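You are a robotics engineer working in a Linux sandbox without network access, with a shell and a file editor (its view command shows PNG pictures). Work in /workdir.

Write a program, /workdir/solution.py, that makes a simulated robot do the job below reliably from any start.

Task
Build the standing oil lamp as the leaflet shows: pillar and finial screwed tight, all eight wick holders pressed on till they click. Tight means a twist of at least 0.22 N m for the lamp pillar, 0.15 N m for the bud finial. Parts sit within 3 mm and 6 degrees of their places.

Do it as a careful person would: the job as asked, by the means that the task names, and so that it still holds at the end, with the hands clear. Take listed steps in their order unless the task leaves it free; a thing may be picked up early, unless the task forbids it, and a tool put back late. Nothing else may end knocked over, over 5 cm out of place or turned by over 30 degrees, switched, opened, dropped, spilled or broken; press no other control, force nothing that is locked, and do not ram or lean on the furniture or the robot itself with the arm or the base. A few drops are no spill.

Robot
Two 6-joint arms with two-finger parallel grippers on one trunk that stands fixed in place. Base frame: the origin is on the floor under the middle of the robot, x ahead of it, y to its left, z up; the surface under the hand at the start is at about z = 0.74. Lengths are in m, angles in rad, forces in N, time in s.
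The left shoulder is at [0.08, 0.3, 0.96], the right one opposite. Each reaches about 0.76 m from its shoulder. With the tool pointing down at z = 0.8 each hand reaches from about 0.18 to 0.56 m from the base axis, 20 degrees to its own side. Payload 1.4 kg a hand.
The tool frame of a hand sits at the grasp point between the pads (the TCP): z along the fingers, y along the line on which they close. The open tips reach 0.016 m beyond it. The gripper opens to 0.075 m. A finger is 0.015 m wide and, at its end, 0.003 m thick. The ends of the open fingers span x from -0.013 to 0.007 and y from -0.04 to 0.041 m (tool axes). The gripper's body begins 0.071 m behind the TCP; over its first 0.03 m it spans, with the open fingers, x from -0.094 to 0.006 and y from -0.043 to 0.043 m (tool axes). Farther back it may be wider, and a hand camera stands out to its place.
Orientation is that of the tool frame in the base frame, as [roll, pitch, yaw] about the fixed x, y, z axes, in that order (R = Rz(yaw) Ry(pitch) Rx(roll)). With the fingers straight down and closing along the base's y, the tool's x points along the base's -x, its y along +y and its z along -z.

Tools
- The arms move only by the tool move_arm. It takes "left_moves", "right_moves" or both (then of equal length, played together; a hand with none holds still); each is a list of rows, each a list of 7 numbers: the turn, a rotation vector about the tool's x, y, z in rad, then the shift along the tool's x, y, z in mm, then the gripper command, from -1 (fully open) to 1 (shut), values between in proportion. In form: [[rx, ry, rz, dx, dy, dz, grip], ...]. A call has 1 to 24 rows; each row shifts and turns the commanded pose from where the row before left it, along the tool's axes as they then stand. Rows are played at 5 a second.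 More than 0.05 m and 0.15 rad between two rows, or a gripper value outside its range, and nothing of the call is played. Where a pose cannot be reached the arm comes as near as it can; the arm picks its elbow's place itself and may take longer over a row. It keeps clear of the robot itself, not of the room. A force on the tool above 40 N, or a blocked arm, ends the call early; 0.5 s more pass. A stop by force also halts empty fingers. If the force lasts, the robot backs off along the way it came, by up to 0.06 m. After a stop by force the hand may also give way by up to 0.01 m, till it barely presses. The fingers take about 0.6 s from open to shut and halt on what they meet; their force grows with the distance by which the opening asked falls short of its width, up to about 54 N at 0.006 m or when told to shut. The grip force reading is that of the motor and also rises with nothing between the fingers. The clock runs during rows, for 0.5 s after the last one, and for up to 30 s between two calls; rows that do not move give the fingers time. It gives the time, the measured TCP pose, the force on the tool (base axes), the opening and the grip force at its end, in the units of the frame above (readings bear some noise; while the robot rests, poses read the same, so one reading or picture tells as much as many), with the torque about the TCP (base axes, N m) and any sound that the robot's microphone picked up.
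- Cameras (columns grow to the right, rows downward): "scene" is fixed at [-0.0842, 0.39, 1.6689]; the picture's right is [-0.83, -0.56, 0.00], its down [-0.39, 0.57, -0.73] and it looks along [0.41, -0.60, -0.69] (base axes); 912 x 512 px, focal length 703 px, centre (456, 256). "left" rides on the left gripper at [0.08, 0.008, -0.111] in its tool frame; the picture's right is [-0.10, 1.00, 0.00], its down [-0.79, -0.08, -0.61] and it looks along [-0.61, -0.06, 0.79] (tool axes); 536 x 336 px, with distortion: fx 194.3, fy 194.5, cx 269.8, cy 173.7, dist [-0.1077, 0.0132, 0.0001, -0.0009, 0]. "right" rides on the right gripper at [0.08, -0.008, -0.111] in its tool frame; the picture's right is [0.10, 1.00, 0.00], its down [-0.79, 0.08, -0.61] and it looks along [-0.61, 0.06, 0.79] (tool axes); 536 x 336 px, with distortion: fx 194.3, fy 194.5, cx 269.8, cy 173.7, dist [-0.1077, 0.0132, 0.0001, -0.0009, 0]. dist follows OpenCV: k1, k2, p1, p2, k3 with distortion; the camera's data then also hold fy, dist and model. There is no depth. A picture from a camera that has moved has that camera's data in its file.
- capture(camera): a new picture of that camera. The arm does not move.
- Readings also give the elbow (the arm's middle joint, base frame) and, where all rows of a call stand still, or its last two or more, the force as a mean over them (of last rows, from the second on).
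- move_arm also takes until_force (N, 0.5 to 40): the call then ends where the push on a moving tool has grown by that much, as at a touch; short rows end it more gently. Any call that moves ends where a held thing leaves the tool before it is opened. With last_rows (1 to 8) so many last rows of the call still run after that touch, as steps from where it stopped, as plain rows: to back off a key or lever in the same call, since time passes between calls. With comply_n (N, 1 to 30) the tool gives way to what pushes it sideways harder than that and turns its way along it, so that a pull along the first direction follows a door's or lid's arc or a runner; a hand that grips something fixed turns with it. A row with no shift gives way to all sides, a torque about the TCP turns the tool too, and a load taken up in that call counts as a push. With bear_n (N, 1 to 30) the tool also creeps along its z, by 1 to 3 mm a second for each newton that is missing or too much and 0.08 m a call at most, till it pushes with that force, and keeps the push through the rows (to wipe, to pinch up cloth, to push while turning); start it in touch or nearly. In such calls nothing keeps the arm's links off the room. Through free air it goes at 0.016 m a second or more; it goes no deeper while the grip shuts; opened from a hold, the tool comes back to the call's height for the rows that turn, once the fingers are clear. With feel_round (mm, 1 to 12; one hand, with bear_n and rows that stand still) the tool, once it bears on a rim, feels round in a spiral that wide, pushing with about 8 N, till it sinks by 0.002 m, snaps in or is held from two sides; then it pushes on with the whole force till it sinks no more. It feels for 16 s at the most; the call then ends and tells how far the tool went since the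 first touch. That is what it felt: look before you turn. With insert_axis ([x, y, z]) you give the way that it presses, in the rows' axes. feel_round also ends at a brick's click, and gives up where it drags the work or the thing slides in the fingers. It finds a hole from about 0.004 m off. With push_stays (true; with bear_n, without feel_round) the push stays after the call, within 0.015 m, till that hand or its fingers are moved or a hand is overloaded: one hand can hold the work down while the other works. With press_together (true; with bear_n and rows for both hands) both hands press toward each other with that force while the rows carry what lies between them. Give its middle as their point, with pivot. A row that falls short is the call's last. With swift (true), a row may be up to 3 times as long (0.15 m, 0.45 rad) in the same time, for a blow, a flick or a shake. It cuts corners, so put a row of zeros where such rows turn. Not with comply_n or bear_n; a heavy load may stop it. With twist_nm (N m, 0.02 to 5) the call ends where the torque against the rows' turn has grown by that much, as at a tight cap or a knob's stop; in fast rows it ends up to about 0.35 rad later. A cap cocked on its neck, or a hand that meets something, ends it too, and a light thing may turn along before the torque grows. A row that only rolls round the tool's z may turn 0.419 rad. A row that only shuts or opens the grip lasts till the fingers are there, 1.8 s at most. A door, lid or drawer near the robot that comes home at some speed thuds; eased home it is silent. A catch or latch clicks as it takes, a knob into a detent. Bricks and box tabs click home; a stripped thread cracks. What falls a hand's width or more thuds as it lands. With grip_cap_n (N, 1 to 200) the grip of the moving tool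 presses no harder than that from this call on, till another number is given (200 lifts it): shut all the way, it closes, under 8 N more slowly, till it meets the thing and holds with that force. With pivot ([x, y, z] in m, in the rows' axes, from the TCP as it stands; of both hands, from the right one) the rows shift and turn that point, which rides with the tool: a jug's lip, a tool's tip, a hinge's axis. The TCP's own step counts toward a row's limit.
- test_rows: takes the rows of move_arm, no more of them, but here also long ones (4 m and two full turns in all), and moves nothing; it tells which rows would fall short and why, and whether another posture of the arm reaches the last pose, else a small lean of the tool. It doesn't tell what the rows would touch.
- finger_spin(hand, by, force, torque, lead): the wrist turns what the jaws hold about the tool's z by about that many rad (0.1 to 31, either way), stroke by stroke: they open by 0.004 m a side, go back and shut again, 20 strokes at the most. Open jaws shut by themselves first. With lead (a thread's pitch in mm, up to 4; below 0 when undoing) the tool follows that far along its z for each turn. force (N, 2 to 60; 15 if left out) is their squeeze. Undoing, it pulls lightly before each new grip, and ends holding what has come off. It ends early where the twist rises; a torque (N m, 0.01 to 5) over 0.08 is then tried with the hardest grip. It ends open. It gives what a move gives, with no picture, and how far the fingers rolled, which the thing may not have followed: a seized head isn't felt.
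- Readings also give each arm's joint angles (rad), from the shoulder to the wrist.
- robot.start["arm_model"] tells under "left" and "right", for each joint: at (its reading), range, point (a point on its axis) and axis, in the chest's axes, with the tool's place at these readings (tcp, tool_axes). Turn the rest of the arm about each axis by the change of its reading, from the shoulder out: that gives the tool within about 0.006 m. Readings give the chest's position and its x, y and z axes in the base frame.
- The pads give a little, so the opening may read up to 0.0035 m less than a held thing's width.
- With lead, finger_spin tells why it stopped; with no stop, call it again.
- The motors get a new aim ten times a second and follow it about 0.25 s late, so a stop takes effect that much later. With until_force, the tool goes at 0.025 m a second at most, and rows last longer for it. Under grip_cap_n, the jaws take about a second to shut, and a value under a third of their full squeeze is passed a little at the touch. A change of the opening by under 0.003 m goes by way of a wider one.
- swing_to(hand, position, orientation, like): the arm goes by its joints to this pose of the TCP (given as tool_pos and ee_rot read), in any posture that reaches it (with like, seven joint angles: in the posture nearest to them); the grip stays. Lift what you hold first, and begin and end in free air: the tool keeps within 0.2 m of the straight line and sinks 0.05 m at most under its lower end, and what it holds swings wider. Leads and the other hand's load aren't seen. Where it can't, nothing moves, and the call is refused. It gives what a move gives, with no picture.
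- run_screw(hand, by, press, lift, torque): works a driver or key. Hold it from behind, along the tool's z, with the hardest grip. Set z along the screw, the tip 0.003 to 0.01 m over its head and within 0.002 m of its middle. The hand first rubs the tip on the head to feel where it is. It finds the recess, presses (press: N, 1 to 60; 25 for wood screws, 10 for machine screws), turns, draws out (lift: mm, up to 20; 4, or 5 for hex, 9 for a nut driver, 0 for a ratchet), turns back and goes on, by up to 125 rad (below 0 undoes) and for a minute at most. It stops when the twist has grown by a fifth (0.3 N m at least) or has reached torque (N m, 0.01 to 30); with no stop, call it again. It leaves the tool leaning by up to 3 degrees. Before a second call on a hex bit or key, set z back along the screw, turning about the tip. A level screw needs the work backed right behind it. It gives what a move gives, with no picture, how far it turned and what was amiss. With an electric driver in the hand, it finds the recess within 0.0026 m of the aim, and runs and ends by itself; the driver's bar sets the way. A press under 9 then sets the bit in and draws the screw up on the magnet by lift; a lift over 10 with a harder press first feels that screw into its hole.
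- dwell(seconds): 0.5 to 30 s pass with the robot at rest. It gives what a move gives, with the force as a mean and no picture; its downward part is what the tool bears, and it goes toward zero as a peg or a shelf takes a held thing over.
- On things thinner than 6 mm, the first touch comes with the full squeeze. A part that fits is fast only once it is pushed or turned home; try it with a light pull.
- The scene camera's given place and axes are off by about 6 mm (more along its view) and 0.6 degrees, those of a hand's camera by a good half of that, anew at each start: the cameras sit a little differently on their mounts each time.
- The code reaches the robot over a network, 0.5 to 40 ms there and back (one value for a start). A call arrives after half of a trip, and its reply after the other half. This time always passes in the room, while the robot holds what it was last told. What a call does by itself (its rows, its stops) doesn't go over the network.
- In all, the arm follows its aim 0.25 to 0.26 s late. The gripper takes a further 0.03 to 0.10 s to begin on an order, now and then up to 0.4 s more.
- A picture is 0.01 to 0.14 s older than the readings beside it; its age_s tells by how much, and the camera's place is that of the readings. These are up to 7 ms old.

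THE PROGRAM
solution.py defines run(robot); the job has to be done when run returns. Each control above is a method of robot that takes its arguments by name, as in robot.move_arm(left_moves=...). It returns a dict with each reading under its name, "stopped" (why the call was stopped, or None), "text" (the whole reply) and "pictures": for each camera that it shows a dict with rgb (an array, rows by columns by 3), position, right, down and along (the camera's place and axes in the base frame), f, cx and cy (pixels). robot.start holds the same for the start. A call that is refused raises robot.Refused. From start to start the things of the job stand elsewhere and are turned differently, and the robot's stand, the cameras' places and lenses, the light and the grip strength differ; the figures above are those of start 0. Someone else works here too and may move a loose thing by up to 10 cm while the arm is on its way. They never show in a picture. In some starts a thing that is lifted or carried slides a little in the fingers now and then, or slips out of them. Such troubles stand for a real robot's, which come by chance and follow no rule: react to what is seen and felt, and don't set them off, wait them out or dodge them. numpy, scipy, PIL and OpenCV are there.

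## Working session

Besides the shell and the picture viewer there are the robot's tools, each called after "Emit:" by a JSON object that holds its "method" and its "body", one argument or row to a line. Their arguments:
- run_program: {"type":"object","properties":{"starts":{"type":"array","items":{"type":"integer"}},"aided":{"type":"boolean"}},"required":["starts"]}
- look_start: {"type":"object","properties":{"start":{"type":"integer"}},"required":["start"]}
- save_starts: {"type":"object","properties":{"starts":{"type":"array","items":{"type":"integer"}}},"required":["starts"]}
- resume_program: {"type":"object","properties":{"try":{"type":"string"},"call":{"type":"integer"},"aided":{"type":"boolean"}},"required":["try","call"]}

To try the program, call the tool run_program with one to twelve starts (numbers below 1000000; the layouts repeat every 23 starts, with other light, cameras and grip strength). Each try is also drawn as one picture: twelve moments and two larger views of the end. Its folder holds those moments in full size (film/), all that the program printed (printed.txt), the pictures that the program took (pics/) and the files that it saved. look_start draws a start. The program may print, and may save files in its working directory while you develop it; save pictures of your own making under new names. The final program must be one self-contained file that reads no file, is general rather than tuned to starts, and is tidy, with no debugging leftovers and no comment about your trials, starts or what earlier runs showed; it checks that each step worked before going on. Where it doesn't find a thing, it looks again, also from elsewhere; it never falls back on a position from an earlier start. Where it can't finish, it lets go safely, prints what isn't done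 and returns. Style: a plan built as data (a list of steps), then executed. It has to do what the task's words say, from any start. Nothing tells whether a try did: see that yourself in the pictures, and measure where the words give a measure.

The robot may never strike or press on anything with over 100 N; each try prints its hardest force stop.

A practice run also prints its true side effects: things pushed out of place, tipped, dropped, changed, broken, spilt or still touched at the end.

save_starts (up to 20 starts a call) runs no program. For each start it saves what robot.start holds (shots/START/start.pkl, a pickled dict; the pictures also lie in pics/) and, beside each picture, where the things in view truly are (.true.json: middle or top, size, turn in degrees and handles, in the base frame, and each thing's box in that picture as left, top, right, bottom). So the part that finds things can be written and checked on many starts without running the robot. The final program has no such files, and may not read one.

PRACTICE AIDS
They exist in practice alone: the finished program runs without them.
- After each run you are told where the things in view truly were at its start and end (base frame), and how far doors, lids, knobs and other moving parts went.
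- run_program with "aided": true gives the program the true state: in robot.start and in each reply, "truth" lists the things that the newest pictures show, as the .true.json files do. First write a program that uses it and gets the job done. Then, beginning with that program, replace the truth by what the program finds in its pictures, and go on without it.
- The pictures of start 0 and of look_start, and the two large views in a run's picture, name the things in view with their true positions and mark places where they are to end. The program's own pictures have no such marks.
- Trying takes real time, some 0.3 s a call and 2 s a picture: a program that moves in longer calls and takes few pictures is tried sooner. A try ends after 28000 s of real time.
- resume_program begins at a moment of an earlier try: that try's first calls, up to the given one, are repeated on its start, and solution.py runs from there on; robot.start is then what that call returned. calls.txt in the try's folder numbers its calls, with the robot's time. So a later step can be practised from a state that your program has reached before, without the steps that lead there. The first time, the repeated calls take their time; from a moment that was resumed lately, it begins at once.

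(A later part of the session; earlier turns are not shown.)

Emit:
{"method": "run_program", "body": {
  "starts": [32,36,43,7,15,18,19,0],
  "aided": true
}}

```text
start 32: the program ran to its end; ended at 2243 s after 1761 calls; force stops 0; side effects: none; picture: runs/040_start32/film.png
truly, at the start (base frame, m): oil lamp foot middle [0.567, 0.052, 0.797], turned -50.0 degrees; drip plate middle [0.675, -0.039, 0.752], turned -45.0 degrees; pot-shaped knop middle [0.279, 0.328, 0.755], turned -158.0 degrees; ribbed ring middle [0.366, 0.284, 0.749], turned -78.0 degrees; five-beaked oil dish middle [0.435, 0.175, 0.752], turned -44.0 degrees; lamp baluster middle [0.234, 0.13, 0.756], turned 126.0 degrees; three-beaked oil dish middle [0.76, -0.235, 0.751], turned -94.0 degrees; lamp pillar middle [0.582, -0.098, 0.804], turned -30.0 degrees; bud finial middle [0.621, -0.155, 0.764], turned -148.0 degrees; wick holder middle [0.419, 0.057, 0.767], turned 37.0 degrees; wick holder middle [0.283, 0.154, 0.755], turned 162.0 degrees; wick holder middle [0.747, -0.08, 0.755], turned -69.0 degrees; wick holder middle [0.389, -0.056, 0.755], turned 49.0 degrees; wick holder middle [0.317, 0.084, 0.755], turned 64.0 degrees; wick holder middle [0.404, -0.116, 0.755], turned -153.0 degrees; wick holder middle [0.327, 0.035, 0.755], turned 145.0 degrees
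truly, at the end (base frame, m): oil lamp foot middle [0.567, 0.052, 0.797], turned -50.0 degrees; drip plate middle [0.567, 0.052, 0.784], turned -22.0 degrees; five-beaked oil dish middle [0.565, 0.046, 0.896], turned -16.0 degrees; lamp baluster middle [0.567, 0.052, 0.924], turned -150.0 degrees; three-beaked oil dish middle [0.563, 0.057, 0.951], turned -138.0 degrees; bud finial middle [0.621, -0.155, 0.764], turned -148.0 degrees; wick holder middle [0.559, 0.026, 0.96], turned 69.0 degrees; wick holder middle [0.747, -0.08, 0.755], turned -68.0 degrees; wick holder middle [0.594, 0.058, 0.96], turned 17.0 degrees; wick holder middle [0.555, 0.009, 0.904], turned -157.0 degrees; wick holder middle [0.522, 0.051, 0.903], turned -156.0 degrees; leaflet middle [0.688, 0.181, 0.883], turned -44.0 degrees; wick holder board middle [0.446, -0.022, 0.748], turned -42.0 degrees
15 press holder 3 on the three-beaked dish TROUBLE the wick holder is not where it was call 1543
15 press holder 3 on the three-beaked dish TROUBLE the fingers did not close on the part call 1651
15 press holder 3 on the three-beaked dish TROUBLE the fingers did not close on the part call 1761

start 36: the program ran to its end; ended at 3444 s after 2549 calls; force stops 0; side effects: none; picture: runs/040_start36/film.png
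truly, at the start (base frame, m): oil lamp foot middle [0.557, 0.076, 0.797], turned -49.0 degrees; drip plate middle [0.653, -0.037, 0.752], turned -36.0 degrees; pot-shaped knop middle [0.321, 0.129, 0.755], turned 139.0 degrees; ribbed ring middle [0.242, 0.241, 0.749], turned 149.0 degrees; five-beaked oil dish middle [0.43, 0.186, 0.752], turned -46.0 degrees; lamp baluster middle [0.328, 0.298, 0.756], turned -79.0 degrees; three-beaked oil dish middle [0.71, -0.225, 0.751], turned -48.0 degrees; lamp pillar middle [0.575, -0.125, 0.804], turned 168.0 degrees; bud finial middle [0.657, -0.308, 0.764], turned 137.0 degrees; wick holder middle [0.436, -0.145, 0.755], turned 13.0 degrees; wick holder middle [0.273, 0.069, 0.755], turned 155.0 degrees; wick holder middle [0.76, -0.146, 0.755], turned 168.0 degrees; wick holder middle [0.273, 0.147, 0.755], turned -55.0 degrees; wick holder middle [0.528, -0.226, 0.755], turned -13.0 degrees; wick holder middle [0.433, 0.033, 0.755], turned 4.0 degrees; wick holder middle [0.354, -0.062, 0.755], turned -111.0 degrees
truly, at the end (base frame, m): oil lamp foot middle [0.557, 0.076, 0.797], turned -49.0 degrees; drip plate middle [0.557, 0.076, 0.784], turned -23.0 degrees; pot-shaped knop middle [0.558, 0.076, 0.811], turned 151.0 degrees; ribbed ring middle [0.557, 0.076, 0.835], turned -151.0 degrees; five-beaked oil dish middle [0.555, 0.07, 0.896], turned -14.0 degrees; lamp baluster middle [0.558, 0.076, 0.924], turned -171.0 degrees; three-beaked oil dish middle [0.563, 0.073, 0.951], turned 60.0 degrees; lamp pillar middle [0.557, 0.076, 0.908], turned -180.0 degrees; bud finial middle [0.645, 0.043, 0.753], turned -1.0 degrees; wick holder middle [0.512, 0.073, 0.903], turned 48.0 degrees; wick holder middle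 [0.595, 0.052, 0.904], turned 105.0 degrees; wick holder middle [0.58, 0.063, 0.96], turned -72.0 degrees; wick holder middle [0.591, 0.105, 0.904], turned 6.0 degrees; wick holder middle [0.546, 0.032, 0.904], turned 21.0 degrees; wick holder middle [0.534, 0.063, 0.959], turned 120.0 degrees; wick holder middle [0.557, 0.104, 0.959], turned 67.0 degrees
5 slide the five-beaked dish on TROUBLE the five-beaked dish is not where it was call 659
16 bring the beaks in line TROUBLE the beaks are not in line call 1857
16 bring the beaks in line TROUBLE the beaks are not in line call 2113
17 screw the finial tight TROUBLE the finial is not seen in its place call 2403
17 screw the finial tight TROUBLE no place to look from call 2478
17 screw the finial tight TROUBLE no place to look from call 2549

start 43: the program ran to its end; ended at 2479 s after 1872 calls; force stops 0; side effects: none; picture: runs/040_start43/film.png
truly, at the start (base frame, m): oil lamp foot middle [0.515, 0.009, 0.797], turned 49.0 degrees; drip plate middle [0.635, -0.087, 0.752], turned -61.0 degrees; pot-shaped knop middle [0.274, 0.093, 0.755], turned -163.0 degrees; ribbed ring middle [0.466, 0.233, 0.749], turned 84.0 degrees; five-beaked oil dish middle [0.407, 0.128, 0.752], turned -45.0 degrees; lamp baluster middle [0.266, 0.2, 0.756], turned -48.0 degrees; three-beaked oil dish middle [0.68, -0.267, 0.751], turned 146.0 degrees; lamp pillar middle [0.593, -0.319, 0.804], turned 41.0 degrees; bud finial middle [0.75, -0.137, 0.764], turned -100.0 degrees; wick holder middle [0.429, -0.054, 0.767], turned 128.0 degrees; wick holder middle [0.35, 0.005, 0.755], turned 98.0 degrees; wick holder middle [0.593, -0.189, 0.755], turned 58.0 degrees; wick holder middle [0.305,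 -0.085, 0.755], turned 116.0 degrees; wick holder middle [0.556, -0.217, 0.755], turned -107.0 degrees; wick holder middle [0.419, -0.18, 0.755], turned -62.0 degrees; wick holder middle [0.503, -0.246, 0.755], turned 116.0 degrees
truly, at the end (base frame, m): oil lamp foot middle [0.515, 0.008, 0.797], turned 49.0 degrees; drip plate middle [0.515, 0.008, 0.784], turned -37.0 degrees; pot-shaped knop middle [0.515, 0.008, 0.811], turned -92.0 degrees; ribbed ring middle [0.516, 0.008, 0.835], turned 24.0 degrees; five-beaked oil dish middle [0.516, 0.001, 0.896], turned 10.0 degrees; lamp baluster middle [0.515, 0.008, 0.924], turned 25.0 degrees; three-beaked oil dish middle [0.516, 0.015, 0.951], turned 178.0 degrees; bud finial middle [0.515, 0.008, 0.986], turned 75.0 degrees; wick holder middle [0.516, 0.035, 0.96], turned 20.0 degrees; wick holder middle [0.483, 0.039, 0.903], turned 110.0 degrees; wick holder middle [0.492, -0.005, 0.959], turned 69.0 degrees; wick holder middle [0.535, 0.048, 0.903], turned 154.0 degrees; wick holder middle [0.476, -0.013, 0.903], turned -106.0 degrees; wick holder middle [0.538, -0.006, 0.96], turned -62.0 degrees; wick holder middle [0.56, 0.002, 0.903], turned 143.0 degrees; wick holder middle [0.523, -0.036, 0.903], turned 37.0 degrees
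done 1872 calls 3839 s, cpu 228

start 7: the program ran to its end; ended at 2869 s after 2147 calls; force stops 0; side effects: none; picture: runs/040_start7/film.png
truly, at the start (base frame, m): oil lamp foot middle [0.52, 0.166, 0.797], turned -45.0 degrees; drip plate middle [0.62, 0.073, 0.752], turned 130.0 degrees; pot-shaped knop middle [0.191, 0.19, 0.755], turned 71.0 degrees; ribbed ring middle [0.288, 0.317, 0.749], turned -55.0 degrees; five-beaked oil dish middle [0.406, 0.279, 0.752], turned -47.0 degrees; lamp baluster middle [0.29, 0.212, 0.756], turned 148.0 degrees; three-beaked oil dish middle [0.689, -0.136, 0.751], turned -63.0 degrees; lamp pillar middle [0.786, 0.05, 0.804], turned 16.0 degrees; bud finial middle [0.533, -0.017, 0.764], turned -80.0 degrees; wick holder middle [0.34, 0.131, 0.755], turned 13.0 degrees; wick holder middle [0.496, 0.064, 0.755], turned -68.0 degrees; wick holder middle [0.341, 0.066, 0.755], turned -49.0 degrees; wick holder middle [0.476, -0.1, 0.755], turned -26.0 degrees; wick holder middle [0.574, -0.049, 0.755], turned -27.0 degrees; wick holder middle [0.325, 0.383, 0.755], turned 137.0 degrees; wick holder middle [0.345, 0.198, 0.755], turned 142.0 degrees
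truly, at the end (base frame, m): oil lamp foot middle [0.52, 0.165, 0.797], turned -45.0 degrees; drip plate middle [0.521, 0.165, 0.784], turned 141.0 degrees; pot-shaped knop middle [0.52, 0.166, 0.811], turned -62.0 degrees; ribbed ring middle [0.52, 0.166, 0.835], turned 28.0 degrees; five-beaked oil dish middle [0.519, 0.159, 0.896], turned -8.0 degrees; lamp baluster middle [0.521, 0.165, 0.924], turned -126.0 degrees; three-beaked oil dish middle [0.514, 0.164, 0.951], turned -80.0 degrees; bud finial middle [0.52, 0.165, 0.986], turned -52.0 degrees; wick holder middle [0.53, 0.191, 0.96], turned -62.0 degrees; wick holder middle [0.494, 0.16, 0.96], turned -107.0 degrees; wick holder middle [0.538, 0.145, 0.96], turned 20.0 degrees; wick holder middle [0.499, 0.205, 0.904], turned -37.0 degrees; wick holder middle [0.476, 0.157, 0.904], turned -4.0 degrees; wick holder middle [0.561, 0.145, 0.904], turned 159.0 degrees; wick holder middle [0.514, 0.121, 0.903], turned 95.0 degrees; wick holder middle [0.552, 0.197, 0.904], turned 170.0 degrees
12 slide the three-beaked dish on TROUBLE the three-beaked dish slipped out of the fingers call 1164
12 slide the three-beaked dish on TROUBLE stopped in row 1 (left hand): the held thing left the tool; the commanded pose is now the measured one call 1166
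16 bring the beaks in line TROUBLE the beaks are not in line call 1701
done 2147 calls 4436 s, cpu 316

start 15: the program ran to its end; ended at 2300 s after 1723 calls; force stops 0; side effects: none; picture: runs/040_start15/film.png
truly, at the start (base frame, m): oil lamp foot middle [0.494, -0.295, 0.797], turned -90.0 degrees; drip plate middle [0.507, -0.449, 0.752], turned -79.0 degrees; pot-shaped knop middle [0.352, -0.088, 0.755], turned -14.0 degrees; ribbed ring middle [0.454, 0.046, 0.749], turned 52.0 degrees; five-beaked oil dish middle [0.489, -0.124, 0.752], turned -96.0 degrees; lamp baluster middle [0.33, -0.17, 0.756], turned 146.0 degrees; three-beaked oil dish middle [0.396, -0.677, 0.751], turned -2.0 degrees; lamp pillar middle [0.468, -0.577, 0.804], turned 119.0 degrees; bud finial middle [0.266, -0.294, 0.764], turned -31.0 degrees; wick holder middle [0.329, -0.409, 0.747], turned -8.0 degrees; wick holder middle [0.308, -0.494, 0.755], turned 40.0 degrees; wick holder middle [0.41, -0.5, 0.755], turned -128.0 degrees; wick holder middle [0.3, -0.433, 0.755], turned 163.0 degrees; wick holder middle [0.257, -0.342, 0.755], turned 163.0 degrees; wick holder middle [0.396, -0.257, 0.755], turned -46.0 degrees; wick holder middle [0.547, -0.562, 0.755], turned -71.0 degrees
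truly, at the end (base frame, m): oil lamp foot middle [0.494, -0.295, 0.797], turned -90.0 degrees; drip plate middle [0.494, -0.295, 0.784], turned -127.0 degrees; pot-shaped knop middle [0.493, -0.295, 0.811], turned -38.0 degrees; ribbed ring middle [0.494, -0.295, 0.835], turned 16.0 degrees; five-beaked oil dish middle [0.488, -0.298, 0.896], turned -71.0 degrees; lamp baluster middle [0.493, -0.296, 0.924], turned 49.0 degrees; three-beaked oil dish middle [0.5, -0.297, 0.951], turned 70.0 degrees; lamp pillar middle [0.494, -0.295, 0.908], turned 134.0 degrees; bud finial middle [0.494, -0.295, 0.986], turned 57.0 degrees; wick holder middle [0.473, -0.312, 0.96], turned -121.0 degrees; wick holder middle [0.519, -0.258, 0.904], turned -151.0 degrees; wick holder middle [0.537, -0.308, 0.904], turned -115.0 degrees; wick holder middle [0.451, -0.31, 0.904], turned 165.0 degrees; wick holder middle [0.495, -0.34, 0.903], turned -149.0 degrees; wick holder middle [0.489, -0.268, 0.96], turned -107.0 degrees; wick holder middle [0.466, -0.26, 0.904], turned -94.0 degrees
done 1723 calls 3753 s, cpu 329

start 18: the program ran to its end; ended at 2632 s after 1956 calls; force stops 0; side effects: none; picture: runs/040_start18/film.png
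truly, at the start (base frame, m): oil lamp foot middle [0.503, 0.036, 0.797], turned -47.0 degrees; drip plate middle [0.638, -0.042, 0.752], turned -45.0 degrees; pot-shaped knop middle [0.25, 0.02, 0.755], turned 66.0 degrees; ribbed ring middle [0.186, 0.202, 0.749], turned -65.0 degrees; five-beaked oil dish middle [0.391, 0.18, 0.752], turned -46.0 degrees; lamp baluster middle [0.304, 0.103, 0.756], turned 83.0 degrees; three-beaked oil dish middle [0.648, -0.3, 0.751], turned -78.0 degrees; lamp pillar middle [0.765, -0.106, 0.804], turned -171.0 degrees; bud finial middle [0.59, -0.164, 0.764], turned 152.0 degrees; wick holder middle [0.351, 0.034, 0.755], turned -164.0 degrees; wick holder middle [0.206, 0.057, 0.755], turned -28.0 degrees; wick holder middle [0.523, 0.147, 0.755], turned 134.0 degrees; wick holder middle [0.42, -0.202, 0.755], turned 32.0 degrees; wick holder middle [0.534, -0.084, 0.755], turned 47.0 degrees; wick holder middle [0.521, -0.271, 0.755], turned 40.0 degrees; wick holder middle [0.298, -0.083, 0.755], turned -46.0 degrees
truly, at the end (base frame, m): oil lamp foot middle [0.502, 0.036, 0.797], turned -47.0 degrees; drip plate middle [0.503, 0.036, 0.784], turned -9.0 degrees; pot-shaped knop middle [0.503, 0.037, 0.811], turned 175.0 degrees; ribbed ring middle [0.502, 0.036, 0.835], turned 18.0 degrees; five-beaked oil dish middle [0.496, 0.037, 0.896], turned -90.0 degrees; lamp baluster middle [0.503, 0.037, 0.924], turned 154.0 degrees; three-beaked oil dish middle [0.496, 0.034, 0.951], turned -66.0 degrees; lamp pillar middle [0.502, 0.036, 0.908], turned 18.0 degrees; bud finial middle [0.502, 0.036, 0.986], turned -170.0 degrees; wick holder middle [0.488, 0.08, 0.904], turned -174.0 degrees; wick holder middle [0.505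, 0.063, 0.96], turned 24.0 degrees; wick holder middle [0.478, 0.026, 0.96], turned 173.0 degrees; wick holder middle [0.457, 0.037, 0.903], turned -16.0 degrees; wick holder middle [0.524, 0.021, 0.96], turned 11.0 degrees; wick holder middle [0.539, 0.01, 0.903], turned 62.0 degrees; wick holder middle [0.539, 0.063, 0.904], turned -46.0 degrees
2 slide the knop on TROUBLE the knop is not where it was call 177
done 1956 calls 4087 s, cpu 249

start 19: the program ran to its end; ended at 2510 s after 1885 calls; force stops 0; side effects: none; picture: runs/040_start19/film.png
truly, at the start (base frame, m): oil lamp foot middle [0.46, 0.057, 0.797], turned -45.0 degrees; drip plate middle [0.566, -0.053, 0.752], turned -41.0 degrees; pot-shaped knop middle [0.28, 0.08, 0.755], turned -45.0 degrees; ribbed ring middle [0.205, 0.194, 0.749], turned 37.0 degrees; five-beaked oil dish middle [0.335, 0.228, 0.752], turned -40.0 degrees; lamp baluster middle [0.175, 0.113, 0.756], turned -141.0 degrees; three-beaked oil dish middle [0.722, -0.125, 0.751], turned 35.0 degrees; lamp pillar middle [0.495, -0.131, 0.804], turned -152.0 degrees; bud finial middle [0.65, -0.256, 0.764], turned -78.0 degrees; wick holder middle [0.458, -0.242, 0.755], turned -77.0 degrees; wick holder middle [0.247, 0.112, 0.755], turned -37.0 degrees; wick holder middle [0.323, -0.003, 0.767], turned -83.0 degrees; wick holder middle [0.367, -0.076, 0.767], turned -16.0 degrees; wick holder middle [0.284, -0.042, 0.755], turned 101.0 degrees; wick holder middle [0.503, 0.163, 0.755], turned 36.0 degrees; wick holder middle [0.555, -0.194, 0.755], turned 81.0 degrees
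truly, at the end (base frame, m): oil lamp foot middle [0.463, 0.062, 0.797], turned -52.0 degrees; drip plate middle [0.464, 0.062, 0.784], turned -24.0 degrees; pot-shaped knop middle [0.463, 0.062, 0.811], turned -29.0 degrees; ribbed ring middle [0.463, 0.062, 0.835], turned -90.0 degrees; five-beaked oil dish middle [0.465, 0.055, 0.896], turned 18.0 degrees; lamp baluster middle [0.463, 0.062, 0.924], turned 63.0 degrees; three-beaked oil dish middle [0.47, 0.062, 0.951], turned 91.0 degrees; lamp pillar middle [0.463, 0.062, 0.908], turned -78.0 degrees; bud finial middle [0.463, 0.062, 0.986], turned -41.0 degrees; wick holder middle [0.477, 0.019, 0.903], turned -56.0 degrees; wick holder middle [0.508, 0.062, 0.904], turned 69.0 degrees; wick holder middle [0.491, 0.062, 0.96], turned 13.0 degrees; wick holder middle [0.45, 0.038, 0.96], turned 67.0 degrees; wick holder middle [0.477, 0.105, 0.903], turned 135.0 degrees; wick holder middle [0.45, 0.085, 0.96], turned 46.0 degrees; wick holder middle [0.427, 0.088, 0.903], turned 57.0 degrees
13 press holder 1 on the three-beaked dish TROUBLE the wick holder is not seen in its place call 1224
done 1885 calls 3877 s, cpu 262

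start 0: the program ran to its end; ended at 2165 s after 1586 calls; force stops 0; side effects: none; picture: runs/040_start0/film.png
truly, at the start (base frame, m): oil lamp foot middle [0.44, -0.35, 0.797], turned -81.0 degrees; drip plate middle [0.45, -0.505, 0.752], turned -90.0 degrees; pot-shaped knop middle [0.313, -0.215, 0.755], turned 178.0 degrees; ribbed ring middle [0.422, -0.014, 0.749], turned -72.0 degrees; five-beaked oil dish middle [0.428, -0.17, 0.752], turned -90.0 degrees; lamp baluster middle [0.548, -0.113, 0.756], turned -40.0 degrees; three-beaked oil dish middle [0.45, -0.67, 0.751], turned 86.0 degrees; lamp pillar middle [0.331, -0.573, 0.804], turned -10.0 degrees; bud finial middle [0.31, -0.681, 0.764], turned 163.0 degrees; wick holder middle [0.219, -0.263, 0.755], turned -85.0 degrees; wick holder middle [0.218, -0.563, 0.755], turned 172.0 degrees; wick holder middle [0.228, -0.158, 0.755], turned 114.0 degrees; wick holder middle [0.278, -0.638, 0.755], turned 111.0 degrees; wick holder middle [0.523, -0.165, 0.755], turned -111.0 degrees; wick holder middle [0.264, -0.117, 0.755], turned -75.0 degrees; wick holder middle [0.311, -0.167, 0.755], turned -170.0 degrees
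truly, at the end (base frame, m): oil lamp foot middle [0.44, -0.351, 0.797], turned -81.0 degrees; drip plate middle [0.44, -0.351, 0.784], turned -90.0 degrees; pot-shaped knop middle [0.441, -0.351, 0.811], turned 82.0 degrees; ribbed ring middle [0.44, -0.351, 0.835], turned -84.0 degrees; five-beaked oil dish middle [0.434, -0.353, 0.896], turned -68.0 degrees; lamp baluster middle [0.441, -0.351, 0.924], turned -76.0 degrees; three-beaked oil dish middle [0.446, -0.347, 0.951], turned 124.0 degrees; lamp pillar middle [0.44, -0.351, 0.908], turned 12.0 degrees; bud finial middle [0.44, -0.351, 0.986], turned -134.0 degrees; wick holder middle [0.417, -0.339, 0.96], turned 155.0 degrees; wick holder middle [0.465, -0.313, 0.904], turned -139.0 degrees; wick holder middle [0.399, -0.367, 0.903], turned 30.0 degrees; wick holder middle [0.463, -0.336, 0.959], turned -164.0 degrees; wick holder middle [0.443, -0.378, 0.96], turned 140.0 degrees; wick holder middle [0.412, -0.316, 0.903], turned 178.0 degrees; wick holder middle [0.443, -0.396, 0.903], turned -98.0 degrees
5 slide the five-beaked dish on TROUBLE the five-beaked dish is not where it was call 528
done 1586 calls 3482 s, cpu 236
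```

```bash
cd /workdir; for s in 36 7 15; do echo == $s; grep -n -E "beak_offset|TROUBLE|turn_dish" runs/040_start$s/log.txt | cut -c1-150 | tail -26; done; for s in 43 18 19 0; do grep beak_offset runs/040_start$s/log.txt | cut -c1-150; done
```

```text
== 36
1191:1796 3385 beak_offset() -> -0.09727 -5.6 deg; truth [('five-', -14.0), ('three', 63.0)]
1192:1796 3385 turn_dish(three-@[546.4  73.1 940. ]/-146 -0.09727)
1218:1832 3436 beak_offset() -> -0.1011 -5.8 deg; truth [('five-', -14.0), ('three', 63.0)]
1219:1832 3436 turn_dish(three-@[546.8  73.7 940. ]/-146 -0.1011)
1237:1857 3467 TROUBLE the beaks are not in line
1296:1943 3577 beak_offset() -> -0.05531 -3.2 deg; truth [('five-', -14.0), ('three', 61.0)]
1297:1943 3577 turn_dish(three-@[547.   73.8 940. ]/-149 -0.05531)
1324:1978 3631 beak_offset() -> -0.05991 -3.4 deg; truth [('five-', -14.0), ('three', 62.0)]
1325:1978 3631 turn_dish(three-@[547.   73.7 940. ]/-148 -0.05991)
1352:2017 3682 beak_offset() -> -0.04534 -2.6 deg; truth [('five-', -14.0), ('three', 63.0)]
1353:2017 3682 turn_dish(three-@[547.1  73.6 940. ]/-149 -0.04534)
1380:2051 3725 beak_offset() -> -0.08601 -4.9 deg; truth [('five-', -14.0), ('three', 62.0)]
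1381:2051 3725 turn_dish(three-@[546.9  74.  940. ]/-147 -0.08601)
1408:2088 3770 beak_offset() -> -0.04892 -2.8 deg; truth [('five-', -14.0), ('three', 62.0)]
1409:2088 3770 turn_dish(three-@[546.7  73.9 940. ]/-149 -0.04892)
1428:2113 3799 TROUBLE the beaks are not in line
1487:2200 3886 beak_offset() -> -0.0507 -2.9 deg; truth [('five-', -14.0), ('three', 60.0)]
1488:2200 3886 turn_dish(three-@[547.3  74.1 940. ]/-149 -0.0507)
1515:2239 3930 beak_offset() -> -0.09629 -5.5 deg; truth [('five-', -14.0), ('three', 63.0)]
1516:2239 3930 turn_dish(three-@[547.1  73.8 940. ]/-146 -0.09629)
1542:2273 3974 beak_offset() -> -0.05379 -3.1 deg; truth [('five-', -14.0), ('three', 62.0)]
1543:2273 3974 turn_dish(three-@[546.9  73.8 940. ]/-149 -0.05379)
1569:2308 4017 beak_offset() -> -0.01655 -0.9 deg; truth [('five-', -14.0), ('three', 60.0)]
1650:2403 4126 TROUBLE the finial is not seen in its place
1706:2478 4201 TROUBLE no place to look from
1761:2549 4275 TROUBLE no place to look from
== 7
756:1164 2361 TROUBLE the three-beaked dish slipped out of the fingers
759:1166 2362 TROUBLE stopped in row 1 (left hand): the held thing left the tool; the commanded pose is now the measured one
1048:1549 3060 beak_offset() -> -0.1378 -7.9 deg; truth [('five-', -8.0), ('three', -73.0)]
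1049:1549 3060 turn_dish(three-@[512.9 182.5 940. ]/-40 -0.1378)
1073:1581 3106 beak_offset() -> -0.08958 -5.1 deg; truth [('five-', -8.0), ('three', -75.0)]
1074:1581 3106 turn_dish(three-@[512.4 182.2 940. ]/-42 -0.08958)
1098:1613 3154 beak_offset() -> -0.07186 -4.1 deg; truth [('five-', -8.0), ('three', -77.0)]
1099:1613 3154 turn_dish(three-@[512.7 182.3 940. ]/-43 -0.07186)
1124:1646 3202 beak_offset() -> -0.05623 -3.2 deg; truth [('five-', -8.0), ('three', -78.0)]
1125:1646 3202 turn_dish(three-@[512.5 182.5 940. ]/-44 -0.05623)
1150:1679 3252 beak_offset() -> -0.04364 -2.5 deg; truth [('five-', -8.0), ('three', -79.0)]
1151:1679 3252 turn_dish(three-@[512.7 182.5 940. ]/-45 -0.04364)
1168:1701 3286 TROUBLE the beaks are not in line
1227:1784 3407 beak_offset() -> -0.02401 -1.4 deg; truth [('five-', -8.0), ('three', -79.0)]
== 15
941:1366 2706 beak_offset() -> 0.03995 2.3 deg; truth [('five-', -70.0), ('three', 71.0)]
1402 2623 beak_offset() -> 0.01391 0.8 deg; truth [('five-', 10.0), ('three', 178.0)]
1514 2913 beak_offset() -> 0.0695 4.0 deg; truth [('five-', -89.0), ('three', -70.0)]
1550 2969 beak_offset() -> 0.001116 0.1 deg; truth [('five-', -89.0), ('three', -66.0)]
1457 2718 beak_offset() -> -0.01971 -1.1 deg; truth [('five-', 19.0), ('three', 91.0)]
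1263 2383 beak_offset() -> -0.01921 -1.1 deg; truth [('five-', -68.0), ('three', 125.0)]
```

```bash
cd /workdir; sed -n '/===== 15/,$p' runs/040_start32/log.txt | grep -v -E "travel\(|look\(" | cut -c1-170 | tail -42; awk '$1>=1643 && $1<=1651 || $1>=1753' runs/040_start32/moves.txt | cut -c1-110
```

```text
1532 2870   fit wick h@[747.2 -87.4 739.9]/-0 1 [v1528 v1532] share 0.67 d [ 5.7  1.3 -0.1] r [-0. -0. -0.]
1532 2871  next_move([wick h@[747.2 -87.4 739.9]/-0] [R] .) -> Move(relay R wick h@[747.2 -87.4 739.9]/-0 c13.0 tilt59) 
1532 2871  pick(Move(relay R wick h@[747.2 -87.4 739.9]/-0 c13.0 tilt59))
1539 2877    settle(T[725.  -93.6 808.1]/t59 0.002) -> None miss [ 0.2 -0.2 -0.  -0.1 -0.1 -0.6]
1543 2879   fit wick h@[747.3 -88.1 739.8]/-0 1 [v1543] share 0.16 d [ 0.2 -0.7 -0.1] r [ 0.  0. -0.]
1543 2879 TROUBLE the wick holder is not where it was
1543 2879 let_go()
1548 2889 survey()
1621 2978  follow_lamp(.)
1621 2979   fit foot@[564.5  44.4 740. ]/0 15 [v1607 v1601 v1611 v1614] share 0.52 d [-1.2 -0.5 -0. ] r [-0.  0. -0.]
1621 2979   fit five-b@[563.8  45.4 883. ]/37 6 [v1607 v1601 v1611 v1614] share 0.63 d [-0.7  1.  -1. ] r [-0.  -0.   0.2]
1621 2980   fit three-@[564.1  44.9 938.6]/11 3 [v1607 v1601 v1611 v1614] share 0.58 d [-0.4  0.5 -1.4] r [-0.  -0.  -0.9]
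1621 2983 fetch(wick h .)
1621 2983  next_move([wick h@[744.3 -88.  740. ]/0] [R L] .) -> Move(relay R wick h@[744.3 -88.  740. ]/0 c17.5 tilt59) 
1621 2983  inspect(R wick h@[744.3 -88.  740. ]/0)
1629 2997   fit wick h@[745.6 -86.4 739.9]/-0 1 [v1626 v1629] share 0.54 d [ 1.4  1.6 -0.1] r [ 0.  0. -0.]
1629 2997  next_move([wick h@[745.6 -86.4 739.9]/-0] [R] .) -> Move(relay R wick h@[745.6 -86.4 739.9]/-0 c17.8 tilt59) 
1629 2997  pick(Move(relay R wick h@[745.6 -86.4 739.9]/-0 c17.8 tilt59))
1632 3000    settle(T[723.4 -92.6 808.1]/t59 0.002) -> None miss [ 0.2 -0.3  0.1  0.2  1.9  0.6]
1636 3003   fit wick h@[745.3 -85.7 739.4]/0 1 [v1636] share 0.44 d [-0.3  0.7 -0.5] r [0. 0. 0.]
1639 3004   settle(T[737.7 -87.3 797.1]/t59 0.0015) -> None miss [-0.1 -0.1  0.2  0.2  0.3  2. ]
1646 3009   lower(T[737.7 -87.3 773.1]/t59 0) -> -0.006597 miss [ 0.1 -0.8  0.2  3.1  2.   6.6] F[7.4, 2.2, -2.3] 
1649 3011   settle(T[737.7 -87.3 773.1]/t59 0.0015) -> None miss [-0.1  0.2  0.1  0.1 -0.3 -0. ]
1651 3013 TROUBLE the fingers did not close on the part
1651 3013 let_go()
1655 3020 survey()
1725 3097  follow_lamp(.)
1725 3097   fit foot@[564.1  44.3 740. ]/0 15 [v1722 v1713 v1716 v1719] share 0.59 d [-2.  -0.1 -0. ] r [ 0. -0.  0.]
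1725 3098   fit five-b@[564.3  44.5 883.2]/37 6 [v1722 v1713 v1716 v1719] share 0.68 d [ 0.2  0.2 -0.8] r [-0.  -0.  -0.2]
1725 3098   fit three-@[563.7  43.7 939.1]/11 3 [v1722 v1713 v1716 v1719] share 0.59 d [-0.4 -0.6 -0.9] r [ 0.   0.  -0.2]
1725 3101 fetch(wick h .)
1725 3102  next_move([wick h@[745.  -87.3 740. ]/0] [R L] .) -> Move(relay R wick h@[745.  -87.3 740. ]/0 c22.6 tilt60) 
1725 3102  inspect(R wick h@[745.  -87.3 740. ]/0)
1734 3117   fit wick h@[745.4 -86.1 739.9]/-0 1 [v1730 v1734] share 0.57 d [ 0.4  1.1 -0.1] r [-0.  0. -0.]
1734 3118  next_move([wick h@[745.4 -86.1 739.9]/-0] [R] .) -> Move(relay R wick h@[745.4 -86.1 739.9]/-0 c22.8 tilt59) 
1734 3118  pick(Move(relay R wick h@[745.4 -86.1 739.9]/-0 c22.8 tilt59))
1737 3121    settle(T[723.2 -92.3 808.2]/t59 0.002) -> None miss [ 0.3 -0.3  0.3  0.4  0.9  2.1]
1741 3124   fit wick h@[745.5 -86.9 739.6]/-0 1 [v1741] share 0.43 d [ 0.1 -0.8 -0.3] r [-0. -0. -0.]
1746 3128   settle(T[738.  -88.5 797.2]/t59 0.0015) -> None miss [-0.   0.5  0.2 -2.6 -1.4 -3.5]
1754 3134   lower(T[738.  -88.5 773.2]/t59 0) -> 0.002457 miss [-0.1  0.2  0.1 -0.4 -1.  -2.5] F[-5.9, -2.4, 1.8] 
1759 3138   settle(T[738.  -88.5 773.2]/t59 0.0015) -> None miss [-0.1  0.4  0.1 -2.4 -0.5 -5.5]
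1761 3139 TROUBLE the fingers did not close on the part
1643 r 2 [741.5 -77.5 791.2] F [-6.9, -2.0, 0.8] T [0.01, -0.03, 0.04] g23.7  
1644 r 2 [738.8 -79.8 783.9] F [5.5, 0.4, -0.7] T [-0.03, 0.08, -0.02] g23.7  
1645 r 2 [743.4 -77.3 792.4] F [-1.8, -1.2, 0.3] T [0.04, -0.04, 0.0] g23.7  
1646 r 2 [737.9 -80.3 779.5] F [7.4, 2.2, -2.3] T [0.0, 0.01, -0.06] g23.7  
1647 r 2 [742.8 -77.  790.3] F [-6.4, -3.0, 2.3] T [0.03, -0.03, 0.02] g23.7  
1648 r 2 [738.5 -79.  781.6] F [-0.8, -0.2, -1.1] T [0.01, 0.04, -0.02] g23.7  
1649 r 2 [740.7 -78.1 786.3] F [-3.6, -1.1, 0.0] T [0.02, -0.04, -0.01] g23.7  
1650 r 3 [743.3 -76.9 790.6] F [0.0, -0.5, 1.2] T [0.02, -0.05, 0.01] g0.0  
1651 r 2 [741.5 -77.5 786.6] F [4.2, 1.3, -0.8] T [0.04, -0.02, 0.03] g24.0  
1753 r 2 [739.8 -80.1 782.8] F [-4.8, -1.6, -0.6] T [-0.03, -0.08, -0.04] g23.3  
1754 r 2 [741.4 -78.6 788.9] F [-5.9, -2.4, 1.8] T [-0.01, -0.06, 0.0] g23.3  
1755 r 2 [742.2 -79.6 790. ] F [0.0, 0.3, 1.8] T [-0.05, 0.01, -0.02] g23.3  
1756 r 2 [736.6 -79.9 778.1] F [5.0, 2.0, -1.7] T [0.04, 0.03, 0.01] g23.3  
1757 r 2 [743.5 -80.1 790.3] F [-7.0, -3.3, 2.2] T [0.05, -0.03, -0.02] g23.3  
1758 r 2 [738.8 -80.  780.6] F [5.5, 1.1, -2.0] T [-0.02, -0.05, -0.05] g23.3  
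1759 r 2 [743.3 -79.1 792. ] F [-3.1, -1.1, 0.2] T [-0.03, -0.03, 0.0] g23.3  
1760 r 3 [743.4 -79.3 790.6] F [2.1, 0.7, 2.2] T [-0.04, 0.02, -0.02] g0.0  
1761 r 2 [743.5 -79.1 792.3] F [-1.7, -0.4, 0.3] T [-0.02, -0.06, 0.0] g23.1  
```

```bash
cd /workdir; sed -n '1049,1072p' runs/040_start7/log.txt | grep -v "look(" | cut -c1-170; awk '$1>=1563 && $1<=1572' runs/040_start7/moves.txt | cut -c1-110; sed -n '1192,1217p' runs/040_start36/log.txt | grep -v "look("| cut -c1-170 | head -14; awk '$1>=1812 && $1<=1824' runs/040_start36/moves.txt | cut -c1-110
```

```text
1549 3060 turn_dish(three-@[512.9 182.5 940. ]/-40 -0.1378)
1553 3071   settle(T[ 467.9  177.3 1011.8]/t30 0.002) -> None miss [ 0.  -0.1 -0.   0.3  0.2  0.6]
1554 3071  travel(. T[484.2 172.4 994.8]/t30) -> None miss [ 0.  -0.2 -0.1  2.5 -1.   0.6]
1556 3073   fit foot@[513.  182.2 740. ]/0 16 [v1556] share 0.73 d [ 0.1 -0.3 -0. ] r [-0.  0. -0.]
1556 3073   fit five-b@[513.4 182.1 883.4]/48 6 [v1556] share 0.75 d [ 0.4 -0.1 -0.6] r [ 0.   0.  -0.3]
1556 3073   fit three-@[513.1 182.4 939.7]/-40 4 [v1556] share 0.73 d [ 0.2  0.2 -0.3] r [-0.   0.   0.1]
1556 3073  look_at_lamp(L) -> v1556 off [-0.2 -0.1  0.2]
1557 3074  settle(T[484.2 172.  988.8]/t30 0.0015) -> None miss [ 0.  -0.1  0.   0.3  0.1 -1.4]
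1564 3079  lower(T[484.2 172.  964.8]/t30 0) -> -0.001272 miss [ 0.   0.1 -0.  -0.1  0.7  1.3] F[3.8, -1.5, 1.5] 
1565 3082  shut(0.0137) -> None gap 12.6
1566 3086  release(L)
1572 3093   fit foot@[512.7 182.5 740. ]/0 16 [v1572] share 0.60 d [-0.3  0.3 -0. ] r [-0. -0.  0.]
1572 3093   fit five-b@[513.5 182.3 883.1]/48 6 [v1572] share 0.75 d [ 0.8 -0.2 -0.9] r [-0.   0.   0.1]
1572 3093   fit three-@[512.7 182.9 939.5]/-43 4 [v1572] share 0.73 d [-0.   0.4 -0.5] r [-0.   0.   4.4]
1572 3093  look_at_lamp(L) -> v1572 off [-0.2 -0.3  0.4]
1574 3097  travel(. T[ 493.1  177.1 1009.2]/t45) -> None miss [-0.5 -1.9  0.4  3.9 -0.7  8.5]
1579 3103  travel(. T[ 510.5  184.7 1011.2]/t35) -> None miss [-0.4 -1.4 -0.6  2.4 -2.1  5.7]
1581 3104  fit foot@[512.4 182.2 740. ]/0 16 [v1577 v1581] share 0.57 d [-0.3 -0.2 -0. ] r [-0.  0. -0.]
1581 3105  fit five-b@[514.1 182.1 882.1]/48 6 [v1577 v1581] share 0.77 d [ 1.7 -0.1 -1.9] r [0.  0.  0.2]
1581 3105  fit three-@[512.7 182.6 939.6]/-42 4 [v1577 v1581] share 0.57 d [ 0.3  0.4 -0.4] r [ 0.  -0.   0.7]
1563 l 2 [491.3 152.  975.6] F [2.6, -2.4, 0.8] T [0.06, 0.06, 0.02] g23.8  
1564 l 2 [492.  150.9 973.3] F [3.8, -1.5, 1.5] T [0.01, 0.03, -0.01] g23.8  
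1565 l 3 [493.9 150.8 975.5] F [-4.8, 1.3, -0.2] T [0.03, -0.03, -0.01] g12.6  
1566 l 3 [492.7 155.4 976.5] F [3.0, -2.6, 1.5] T [0.0, 0.03, 0.01] g12.6  
1567 l 2 [492.6 155.8 976.7] F [-1.4, 0.0, -1.2] T [0.01, -0.02, 0.01] g12.6  
1568 l 2 [492.8 156.2 976.8] F [-1.7, 0.5, -0.8] T [0.0, -0.02, -0.02] g20.7  
1569 l 4 [ 495.   156.2 1009.9] F [-3.6, 1.6, -1.7] T [-0.04, -0.02, 0.02] g20.7  
1570 l 1 [ 494.6  157.  1009.9] F [-0.6, 0.4, -0.8] T [-0.02, 0.0, 0.0] g20.7  
1571 l 1 [ 494.6  157.  1009.9] F [-1.5, 0.6, -0.4] T [-0.03, -0.03, -0.05] g20.7  
1796 3385 turn_dish(three-@[546.4  73.1 940. ]/-146 -0.09727)
1799 3397  travel(. T[ 181.2  441.  1013. ]/t19) -> None miss [ 0.4 -0.8 -0.3 -1.1 -0.7  2. ]
1802 3401   settle(T[500.5  41.3 999.7]/t50 0.002) -> None miss [ 0.3 -0.6 -0.1  0.1 -0.4  2.6]
1803 3402  travel(. T[518.7  55.4 992.8]/t50) -> None miss [-0.3  0.  -0.1 -1.4 -0.7 -0.6]
1805 3403   fit foot@[546.2  72.9 740. ]/0 16 [v1805] share 0.51 d [-0.2 -0.2 -0. ] r [-0. -0.  0.]
1805 3403   fit five-b@[547.7  73.9 882.3]/40 6 [v1805] share 0.74 d [ 1.5  1.  -1.7] r [-0.   0.   0.1]
1805 3404   fit three-@[545.7  73.1 938.9]/-147 4 [v1805] share 0.46 d [-0.5  0.2 -1.1] r [-0.   0.  -0.7]
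1805 3404  look_at_lamp(R) -> v1805 off [-0.6 -0.6  1.1]
1806 3405  settle(T[518.3  55.5 986.8]/t50 0.0015) -> None miss [-0.1 -0.3 -0.3  0.9  0.  -0.6]
1813 3409  lower(T[518.3  55.5 962.8]/t50 0) -> 0.0007117 miss [ 0.  -0.2  0.1 -0.3  0.1 -0.7] F[0.1, -0.1, 1.0] 
1814 3412  shut(0.0137) -> None gap 12.8
1815 3415  release(R)
1820 3421   fit foot@[546.4  73.3 740. ]/0 16 [v1820] share 0.47 d [ 0.2  0.4 -0. ] r [ 0. -0.  0.]
1820 3421   fit five-b@[547.5  74.  882.4]/40 6 [v1820] share 0.71 d [ 1.1  0.7 -1.6] r [-0.   0.  -0.2]
1812 r 2 [525.   60.2 972.7] F [0.9, 0.0, 1.4] T [0.0, 0.07, 0.05] g23.9  
1813 r 2 [525.1  59.9 972.5] F [0.1, -0.1, 1.0] T [-0.04, 0.03, 0.05] g23.9  
1814 r 3 [524.8  60.5 972.5] F [-0.9, -1.3, 1.3] T [-0.06, 0.06, 0.03] g12.8  
1815 r 2 [523.5  63.8 972.3] F [-0.4, -0.9, 0.9] T [0.03, -0.05, 0.06] g12.8  
1816 r 2 [524.3  63.  972.2] F [-0.1, -0.2, 2.7] T [-0.01, 0.03, -0.02] g12.8  
1817 r 2 [524.4  62.8 972. ] F [-1.0, -0.9, 1.0] T [-0.04, 0.02, -0.04] g20.5  
1818 r 4 [ 526.3   63.5 1002.4] F [-2.8, -2.3, -0.2] T [0.01, 0.0, 0.02] g20.5  
1819 r 1 [ 526.3   63.5 1002.2] F [-2.7, -2.9, -2.2] T [0.02, -0.07, 0.04] g20.5  
1821 r 3 [ 509.7   57.2 1013.7] F [4.1, 3.4, 1.0] T [0.0, -0.03, 0.06] g20.5  
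1822 r 24 [ 283.9 -448.7 1034.1] F [1.4, -0.9, 1.0] T [0.0, -0.08, -0.02] g20.5  
1823 r 4 [ 186.7 -451.7 1019.6] F [1.1, -0.4, 1.1] T [-0.04, 0.01, 0.0] g20.5  
1824 l 23 [ 552.5   76.9 1011.6] F [1.3, -0.8, 1.4] T [0.02, 0.03, 0.03] g20.8  
```

```bash
cd /workdir; sed -n '1572,1652p' runs/040_start36/log.txt | grep -v -E "look\(|fit five|fit three|travel" | cut -c1-160 | tail -42; awk '$1>=2372 && $1<=2393' runs/040_start36/moves.txt | cut -c1-110; ls runs/040_start36/ov | grep jpg | sort -n | tail -22 | tr '\n' ' '
```

```text
2332 4036    shut(0.026) -> None gap 24.1
2335 4039    fit finial@[ 642.  -308.1  763.9]/0 1 [v2335] share 0.70 d [-0.1 -0.5 -0.5] r [-0. -0.  0.]
2335 4039    fit finial@[ 641.8 -308.2  763.8]/0 1 [v2335] share 0.73 d [-0.  -0.2 -0.2] r [ 0.1  0.3 -0. ]
2335 4039  approach(R T[546.9  74.  986. ]/t0)
2338 4044   fit finial@[513.4  46.3 986. ]/72 1 [v2338] share 0.61 d [ 0.2 -0.1 -0.1] r [ 0. -0. -0.]
2338 4045   fit finial@[513.6  46.5 985.8]/72 1 [v2338] share 0.64 d [ 0.1 -0.1 -0.2] r [ 0.6 -0.4 -0. ]
2338 4045   fit foot@[546.8  73.8 740. ]/0 16 [v2338] share 0.57 d [-0.1 -0.2 -0. ] r [0. 0. 0.]
2338 4045  look_at_lamp(R) -> v2338 off [-0.4  0.   0.6]
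2343 4051   settle(T[ 512.4   45.1 1028.9]/t49 0.002) -> None miss [-0.  -0.2  0.2  0.3 -1.3 -2.1]
2347 4054   fit finial@[545.8  75.4 989.7]/72 1 [v2347] share 0.67 d [ 0.  -0.1 -0.3] r [ 0.  0. -0.]
2347 4054   fit finial@[545.8  75.1 989.6]/72 1 [v2347] share 0.68 d [ 0.  -0.  -0.1] r [-0.5  0.3  0. ]
2347 4054   fit foot@[547.5  75.6 740. ]/0 16 [v2347] share 0.48 d [0.7 1.8 0. ] r [0. 0. 0.]
2347 4054  look_at_lamp(R) -> v2347 off [-0.1 -0.5 -0.2]
2352 4058  settle(T[ 537.5   73.8 1013.7]/t49) -> None miss [-0.3  0.8  0.2 -2.4 -1.9 -4.2]
2360 4067   press(5.1) -> None [ 543.9   75.4 1010.9] F[-6.1, -3.3, -1.2]
2362 4072   press(5.1) -> None [ 543.7   76.3 1010.7] F[-0.9, -1.0, 5.5]
2362 4072  lower(T[537.5  73.8 999.7]/t49 0.006999) -> 0.001087 miss [-0.   0.5  0.2 -2.3 -0.8 -1.1] F[-0.9, -1.0, 5.5] 
2366 4075   fit finial@[539.8  80.5 982.1]/72 1 [v2366] share 0.69 d [ 0.  -0.1 -0.2] r [ 0.  0. -0.]
2366 4075   fit finial@[539.6  80.1 982. ]/72 1 [v2366] share 0.70 d [ 0.  -0.  -0.1] r [-0.9  0.6 -0. ]
2366 4076   fit foot@[547.8  77.3 740. ]/0 16 [v2366] share 0.50 d [0.3 1.7 0. ] r [-0. -0. -0.]
2366 4076  look_at_lamp(R) -> v2366 off [-0.4 -1.2 -0.3]
2371 4080  settle(T[ 543.8   72.  1013.9]/t49) -> None miss [-0.   0.2  0.2 -0.5  0.3  0.1]
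2378 4089   press(4.9) -> None [ 549.5   73.6 1010.8] F[-6.5, -3.7, 1.4]
2381 4093   press(4.9) -> None [ 549.2   76.6 1011.1] F[-2.1, -0.9, 2.3]
2384 4098   press(4.9) -> None [ 550.8   75.4 1010.6] F[0.3, 0.5, 5.7]
2384 4098  lower(T[543.8  72.  999.9]/t49 0.006999) -> 0.000655 miss [-0.7  1.   0.1 -2.9 -0.8 -0.7] F[0.3, 0.5, 5.7] 
2385 4101  press(6 [-0.  0.  0.]) -> None [ 551.7   78.9 1010.3] F[1.3, -0.3, 8.2]
2386 4103  press(6 [ 0. -0.  0.]) -> None [ 554.2   77.1 1010.1] F[-5.5, -4.0, 3.6]
2387 4105  press(6 [-0. -0.  0.]) -> None [ 552.    78.2 1011.2] F[2.5, 0.5, 7.1]
2388 4107  press(6 [-0.  0.  0.]) -> None [ 551.3   79.5 1011. ] F[2.6, -0.4, 7.2]
2389 4109  press(6 [0. 0. 0.]) -> None [ 560.1   83.9 1003.3] F[-2.0, -0.4, -3.5]
2389 4109  lower(T[556.5  81.8 999.9]/t49 inf) -> -0.006515 miss [-1.5  0.4 -0.1  0.   0.   6.5] F[-2.0, -0.4, -3.5] 
2390 4114  release(R)
2392 4117   !! None thud
2392 4117  check_seat(R finial@[547.8  77.3 968. ]/72)
2395 4120    fit foot@[545.8  74.7 740. ]/0 17 [v2395] share 0.52 d [-2.  -2.6 -0. ] r [-0.  0.  0.]
2395 4120   look_at_lamp(R) -> v2395 off [-0.4 -0.   0.5]
2395 4120   fit finial@[545.8  74.7 968.5]/72 1 [v2395] share 0.28 d [-0.   0.   0.5] r [-0. -0.  0.]
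2403 4125   fit foot@[546.8  73.7 740. ]/0 17 [v2399 v2403] share 0.48 d [ 0.9 -0.9 -0. ] r [-0. -0.  0.]
2403 4126   fit finial@[546.8  73.7 968.4]/72 1 [v2399 v2403] share 0.27 d [-0.   0.   0.4] r [-0. -0.  0.]
2403 4126 TROUBLE the finial is not seen in its place
2403 4126 let_go()
2372 r 2 [ 547.6   74.  1019.2] F [4.9, 3.1, 0.3] T [-0.05, 0.04, -0.02] g23.7  
2373 r 2 [ 547.8   75.6 1021.8] F [3.8, 2.1, -0.2] T [0.03, 0.03, 0.03] g23.7  
2374 r 2 [ 547.6   73.3 1014.2] F [5.5, 3.4, -0.1] T [-0.03, 0.07, -0.04] g23.7  
2375 r 2 [ 547.8   73.8 1014.1] F [4.4, 2.8, 0.2] T [-0.01, 0.06, -0.02] g23.7  
2376 r 2 [ 548.1   74.6 1013.8] F [5.6, 2.8, 1.3] T [-0.04, 0.05, -0.01] g23.7  
2377 r 2 [ 548.3   74.7 1013.3] F [5.0, 3.2, 2.7] T [-0.03, 0.08, -0.04] g23.7  
2378 r 5 [ 549.5   73.6 1010.8] F [-6.5, -3.7, 1.4] T [-0.01, -0.06, -0.02] g23.7  
2379 r 2 [ 548.8   75.  1013.7] F [-3.3, -3.2, -3.0] T [-0.03, -0.02, 0.0] g23.7  
2380 r 2 [ 548.2   76.6 1015.2] F [-0.5, -0.2, -0.1] T [-0.07, 0.0, 0.06] g23.7  
2381 r 3 [ 549.2   76.6 1011.1] F [-2.1, -0.9, 2.3] T [-0.01, 0.0, -0.01] g23.7  
2382 r 2 [ 550.5   75.8 1014.5] F [-4.0, -2.4, -2.4] T [-0.02, -0.03, -0.01] g23.7  
2383 r 2 [ 550.2   75.6 1012.8] F [3.3, 3.0, 3.0] T [-0.12, 0.06, -0.04] g23.7  
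2384 r 4 [ 550.8   75.4 1010.6] F [0.3, 0.5, 5.7] T [-0.07, 0.03, -0.02] g23.7  
2385 r 3 [ 551.7   78.9 1010.3] F [1.3, -0.3, 8.2] T [-0.09, 0.08, 0.0] g23.7  
2386 r 3 [ 554.2   77.1 1010.1] F [-5.5, -4.0, 3.6] T [-0.06, 0.03, -0.05] g23.7  
2387 r 3 [ 552.    78.2 1011.2] F [2.5, 0.5, 7.1] T [-0.11, 0.02, 0.02] g23.7  
2388 r 2 [ 551.3   79.5 1011. ] F [2.6, -0.4, 7.2] T [-0.1, 0.04, 0.01] g23.7  
2389 r 4 [ 560.1   83.9 1003.3] F [-2.0, -0.4, -3.5] T [0.1, -0.12, 0.01] g23.7  
2390 r 13 [ 557.8   92.6 1004.9] F [-4.7, -4.2, -3.2] T [0.02, -0.01, 0.04] g23.7  
2391 r 2 [ 556.9   92.4 1004.2] F [5.0, 3.8, 0.9] T [-0.08, 0.01, -0.02] g23.7  
2392 r 2 [ 559.5   95.3 1012.4] F [-3.3, -3.4, -2.1] T [-0.02, -0.02, -0.02] g32.0  thud
2393 r 7 [ 513.5   58.9 1033.5] F [4.2, 3.5, 1.1] T [-0.05, 0.06, 0.01] g32.0  
2281.jpg 2296.jpg 2303.jpg 2308.jpg 2312.jpg 2315.jpg 2322.jpg 2335.jpg 2338.jpg 2347.jpg 2366.jpg 2395.jpg 2399.jpg 2403.jpg 2460.jpg 2463.jpg 2466.jpg 2469.jpg 2534.jpg 2537.jpg 2540.jpg 2546.jpg 
```

```bash
cd /workdir; cat > /tmp/cr.py <<'EOF'
import cv2,numpy as np,sys
ims=[cv2.imread('/workdir/runs/%s/ov/%s.jpg'%tuple(a.split(':')))[0:480,230:860] for a in sys.argv[1:]]
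cv2.imwrite('/workdir/view/t.png',np.vstack([np.hstack(ims[i:i+2]) for i in range(0,len(ims),2)]))
EOF
python3 /tmp/cr.py 040_start36:2338 040_start36:2347 040_start36:2366 040_start36:2395; grep -E "look\(" runs/040_start36/log.txt | awk '$1>=2335 && $1<=2403' | cut -c1-100
```

```text
2335 4039    look(R) -> v2335 slack[ 0.9  0.5  0.4  0.4  0.2 -1.3]
2338 4044   look(R) -> v2338 slack[ 0.4  0.2  0.3  0.3  0.6 -1.5]
2347 4054   look(R) -> v2347 slack[0. 0. 0. 0. 0. 0.]
2366 4075   look(R) -> v2366 slack[0. 0. 0. 0. 0. 0.]
2395 4119    look(R) -> v2395 slack[-1.3  0.3  0.6  1.2  1.2  0.9]
2399 4122   look(R) -> v2399 slack[-0.7  0.1  0.2  0.7  0.8  0.3]
2403 4125   look(R) -> v2403 slack[ 0.1  0.1  0.2  0.2  0.6 -1. ]
```

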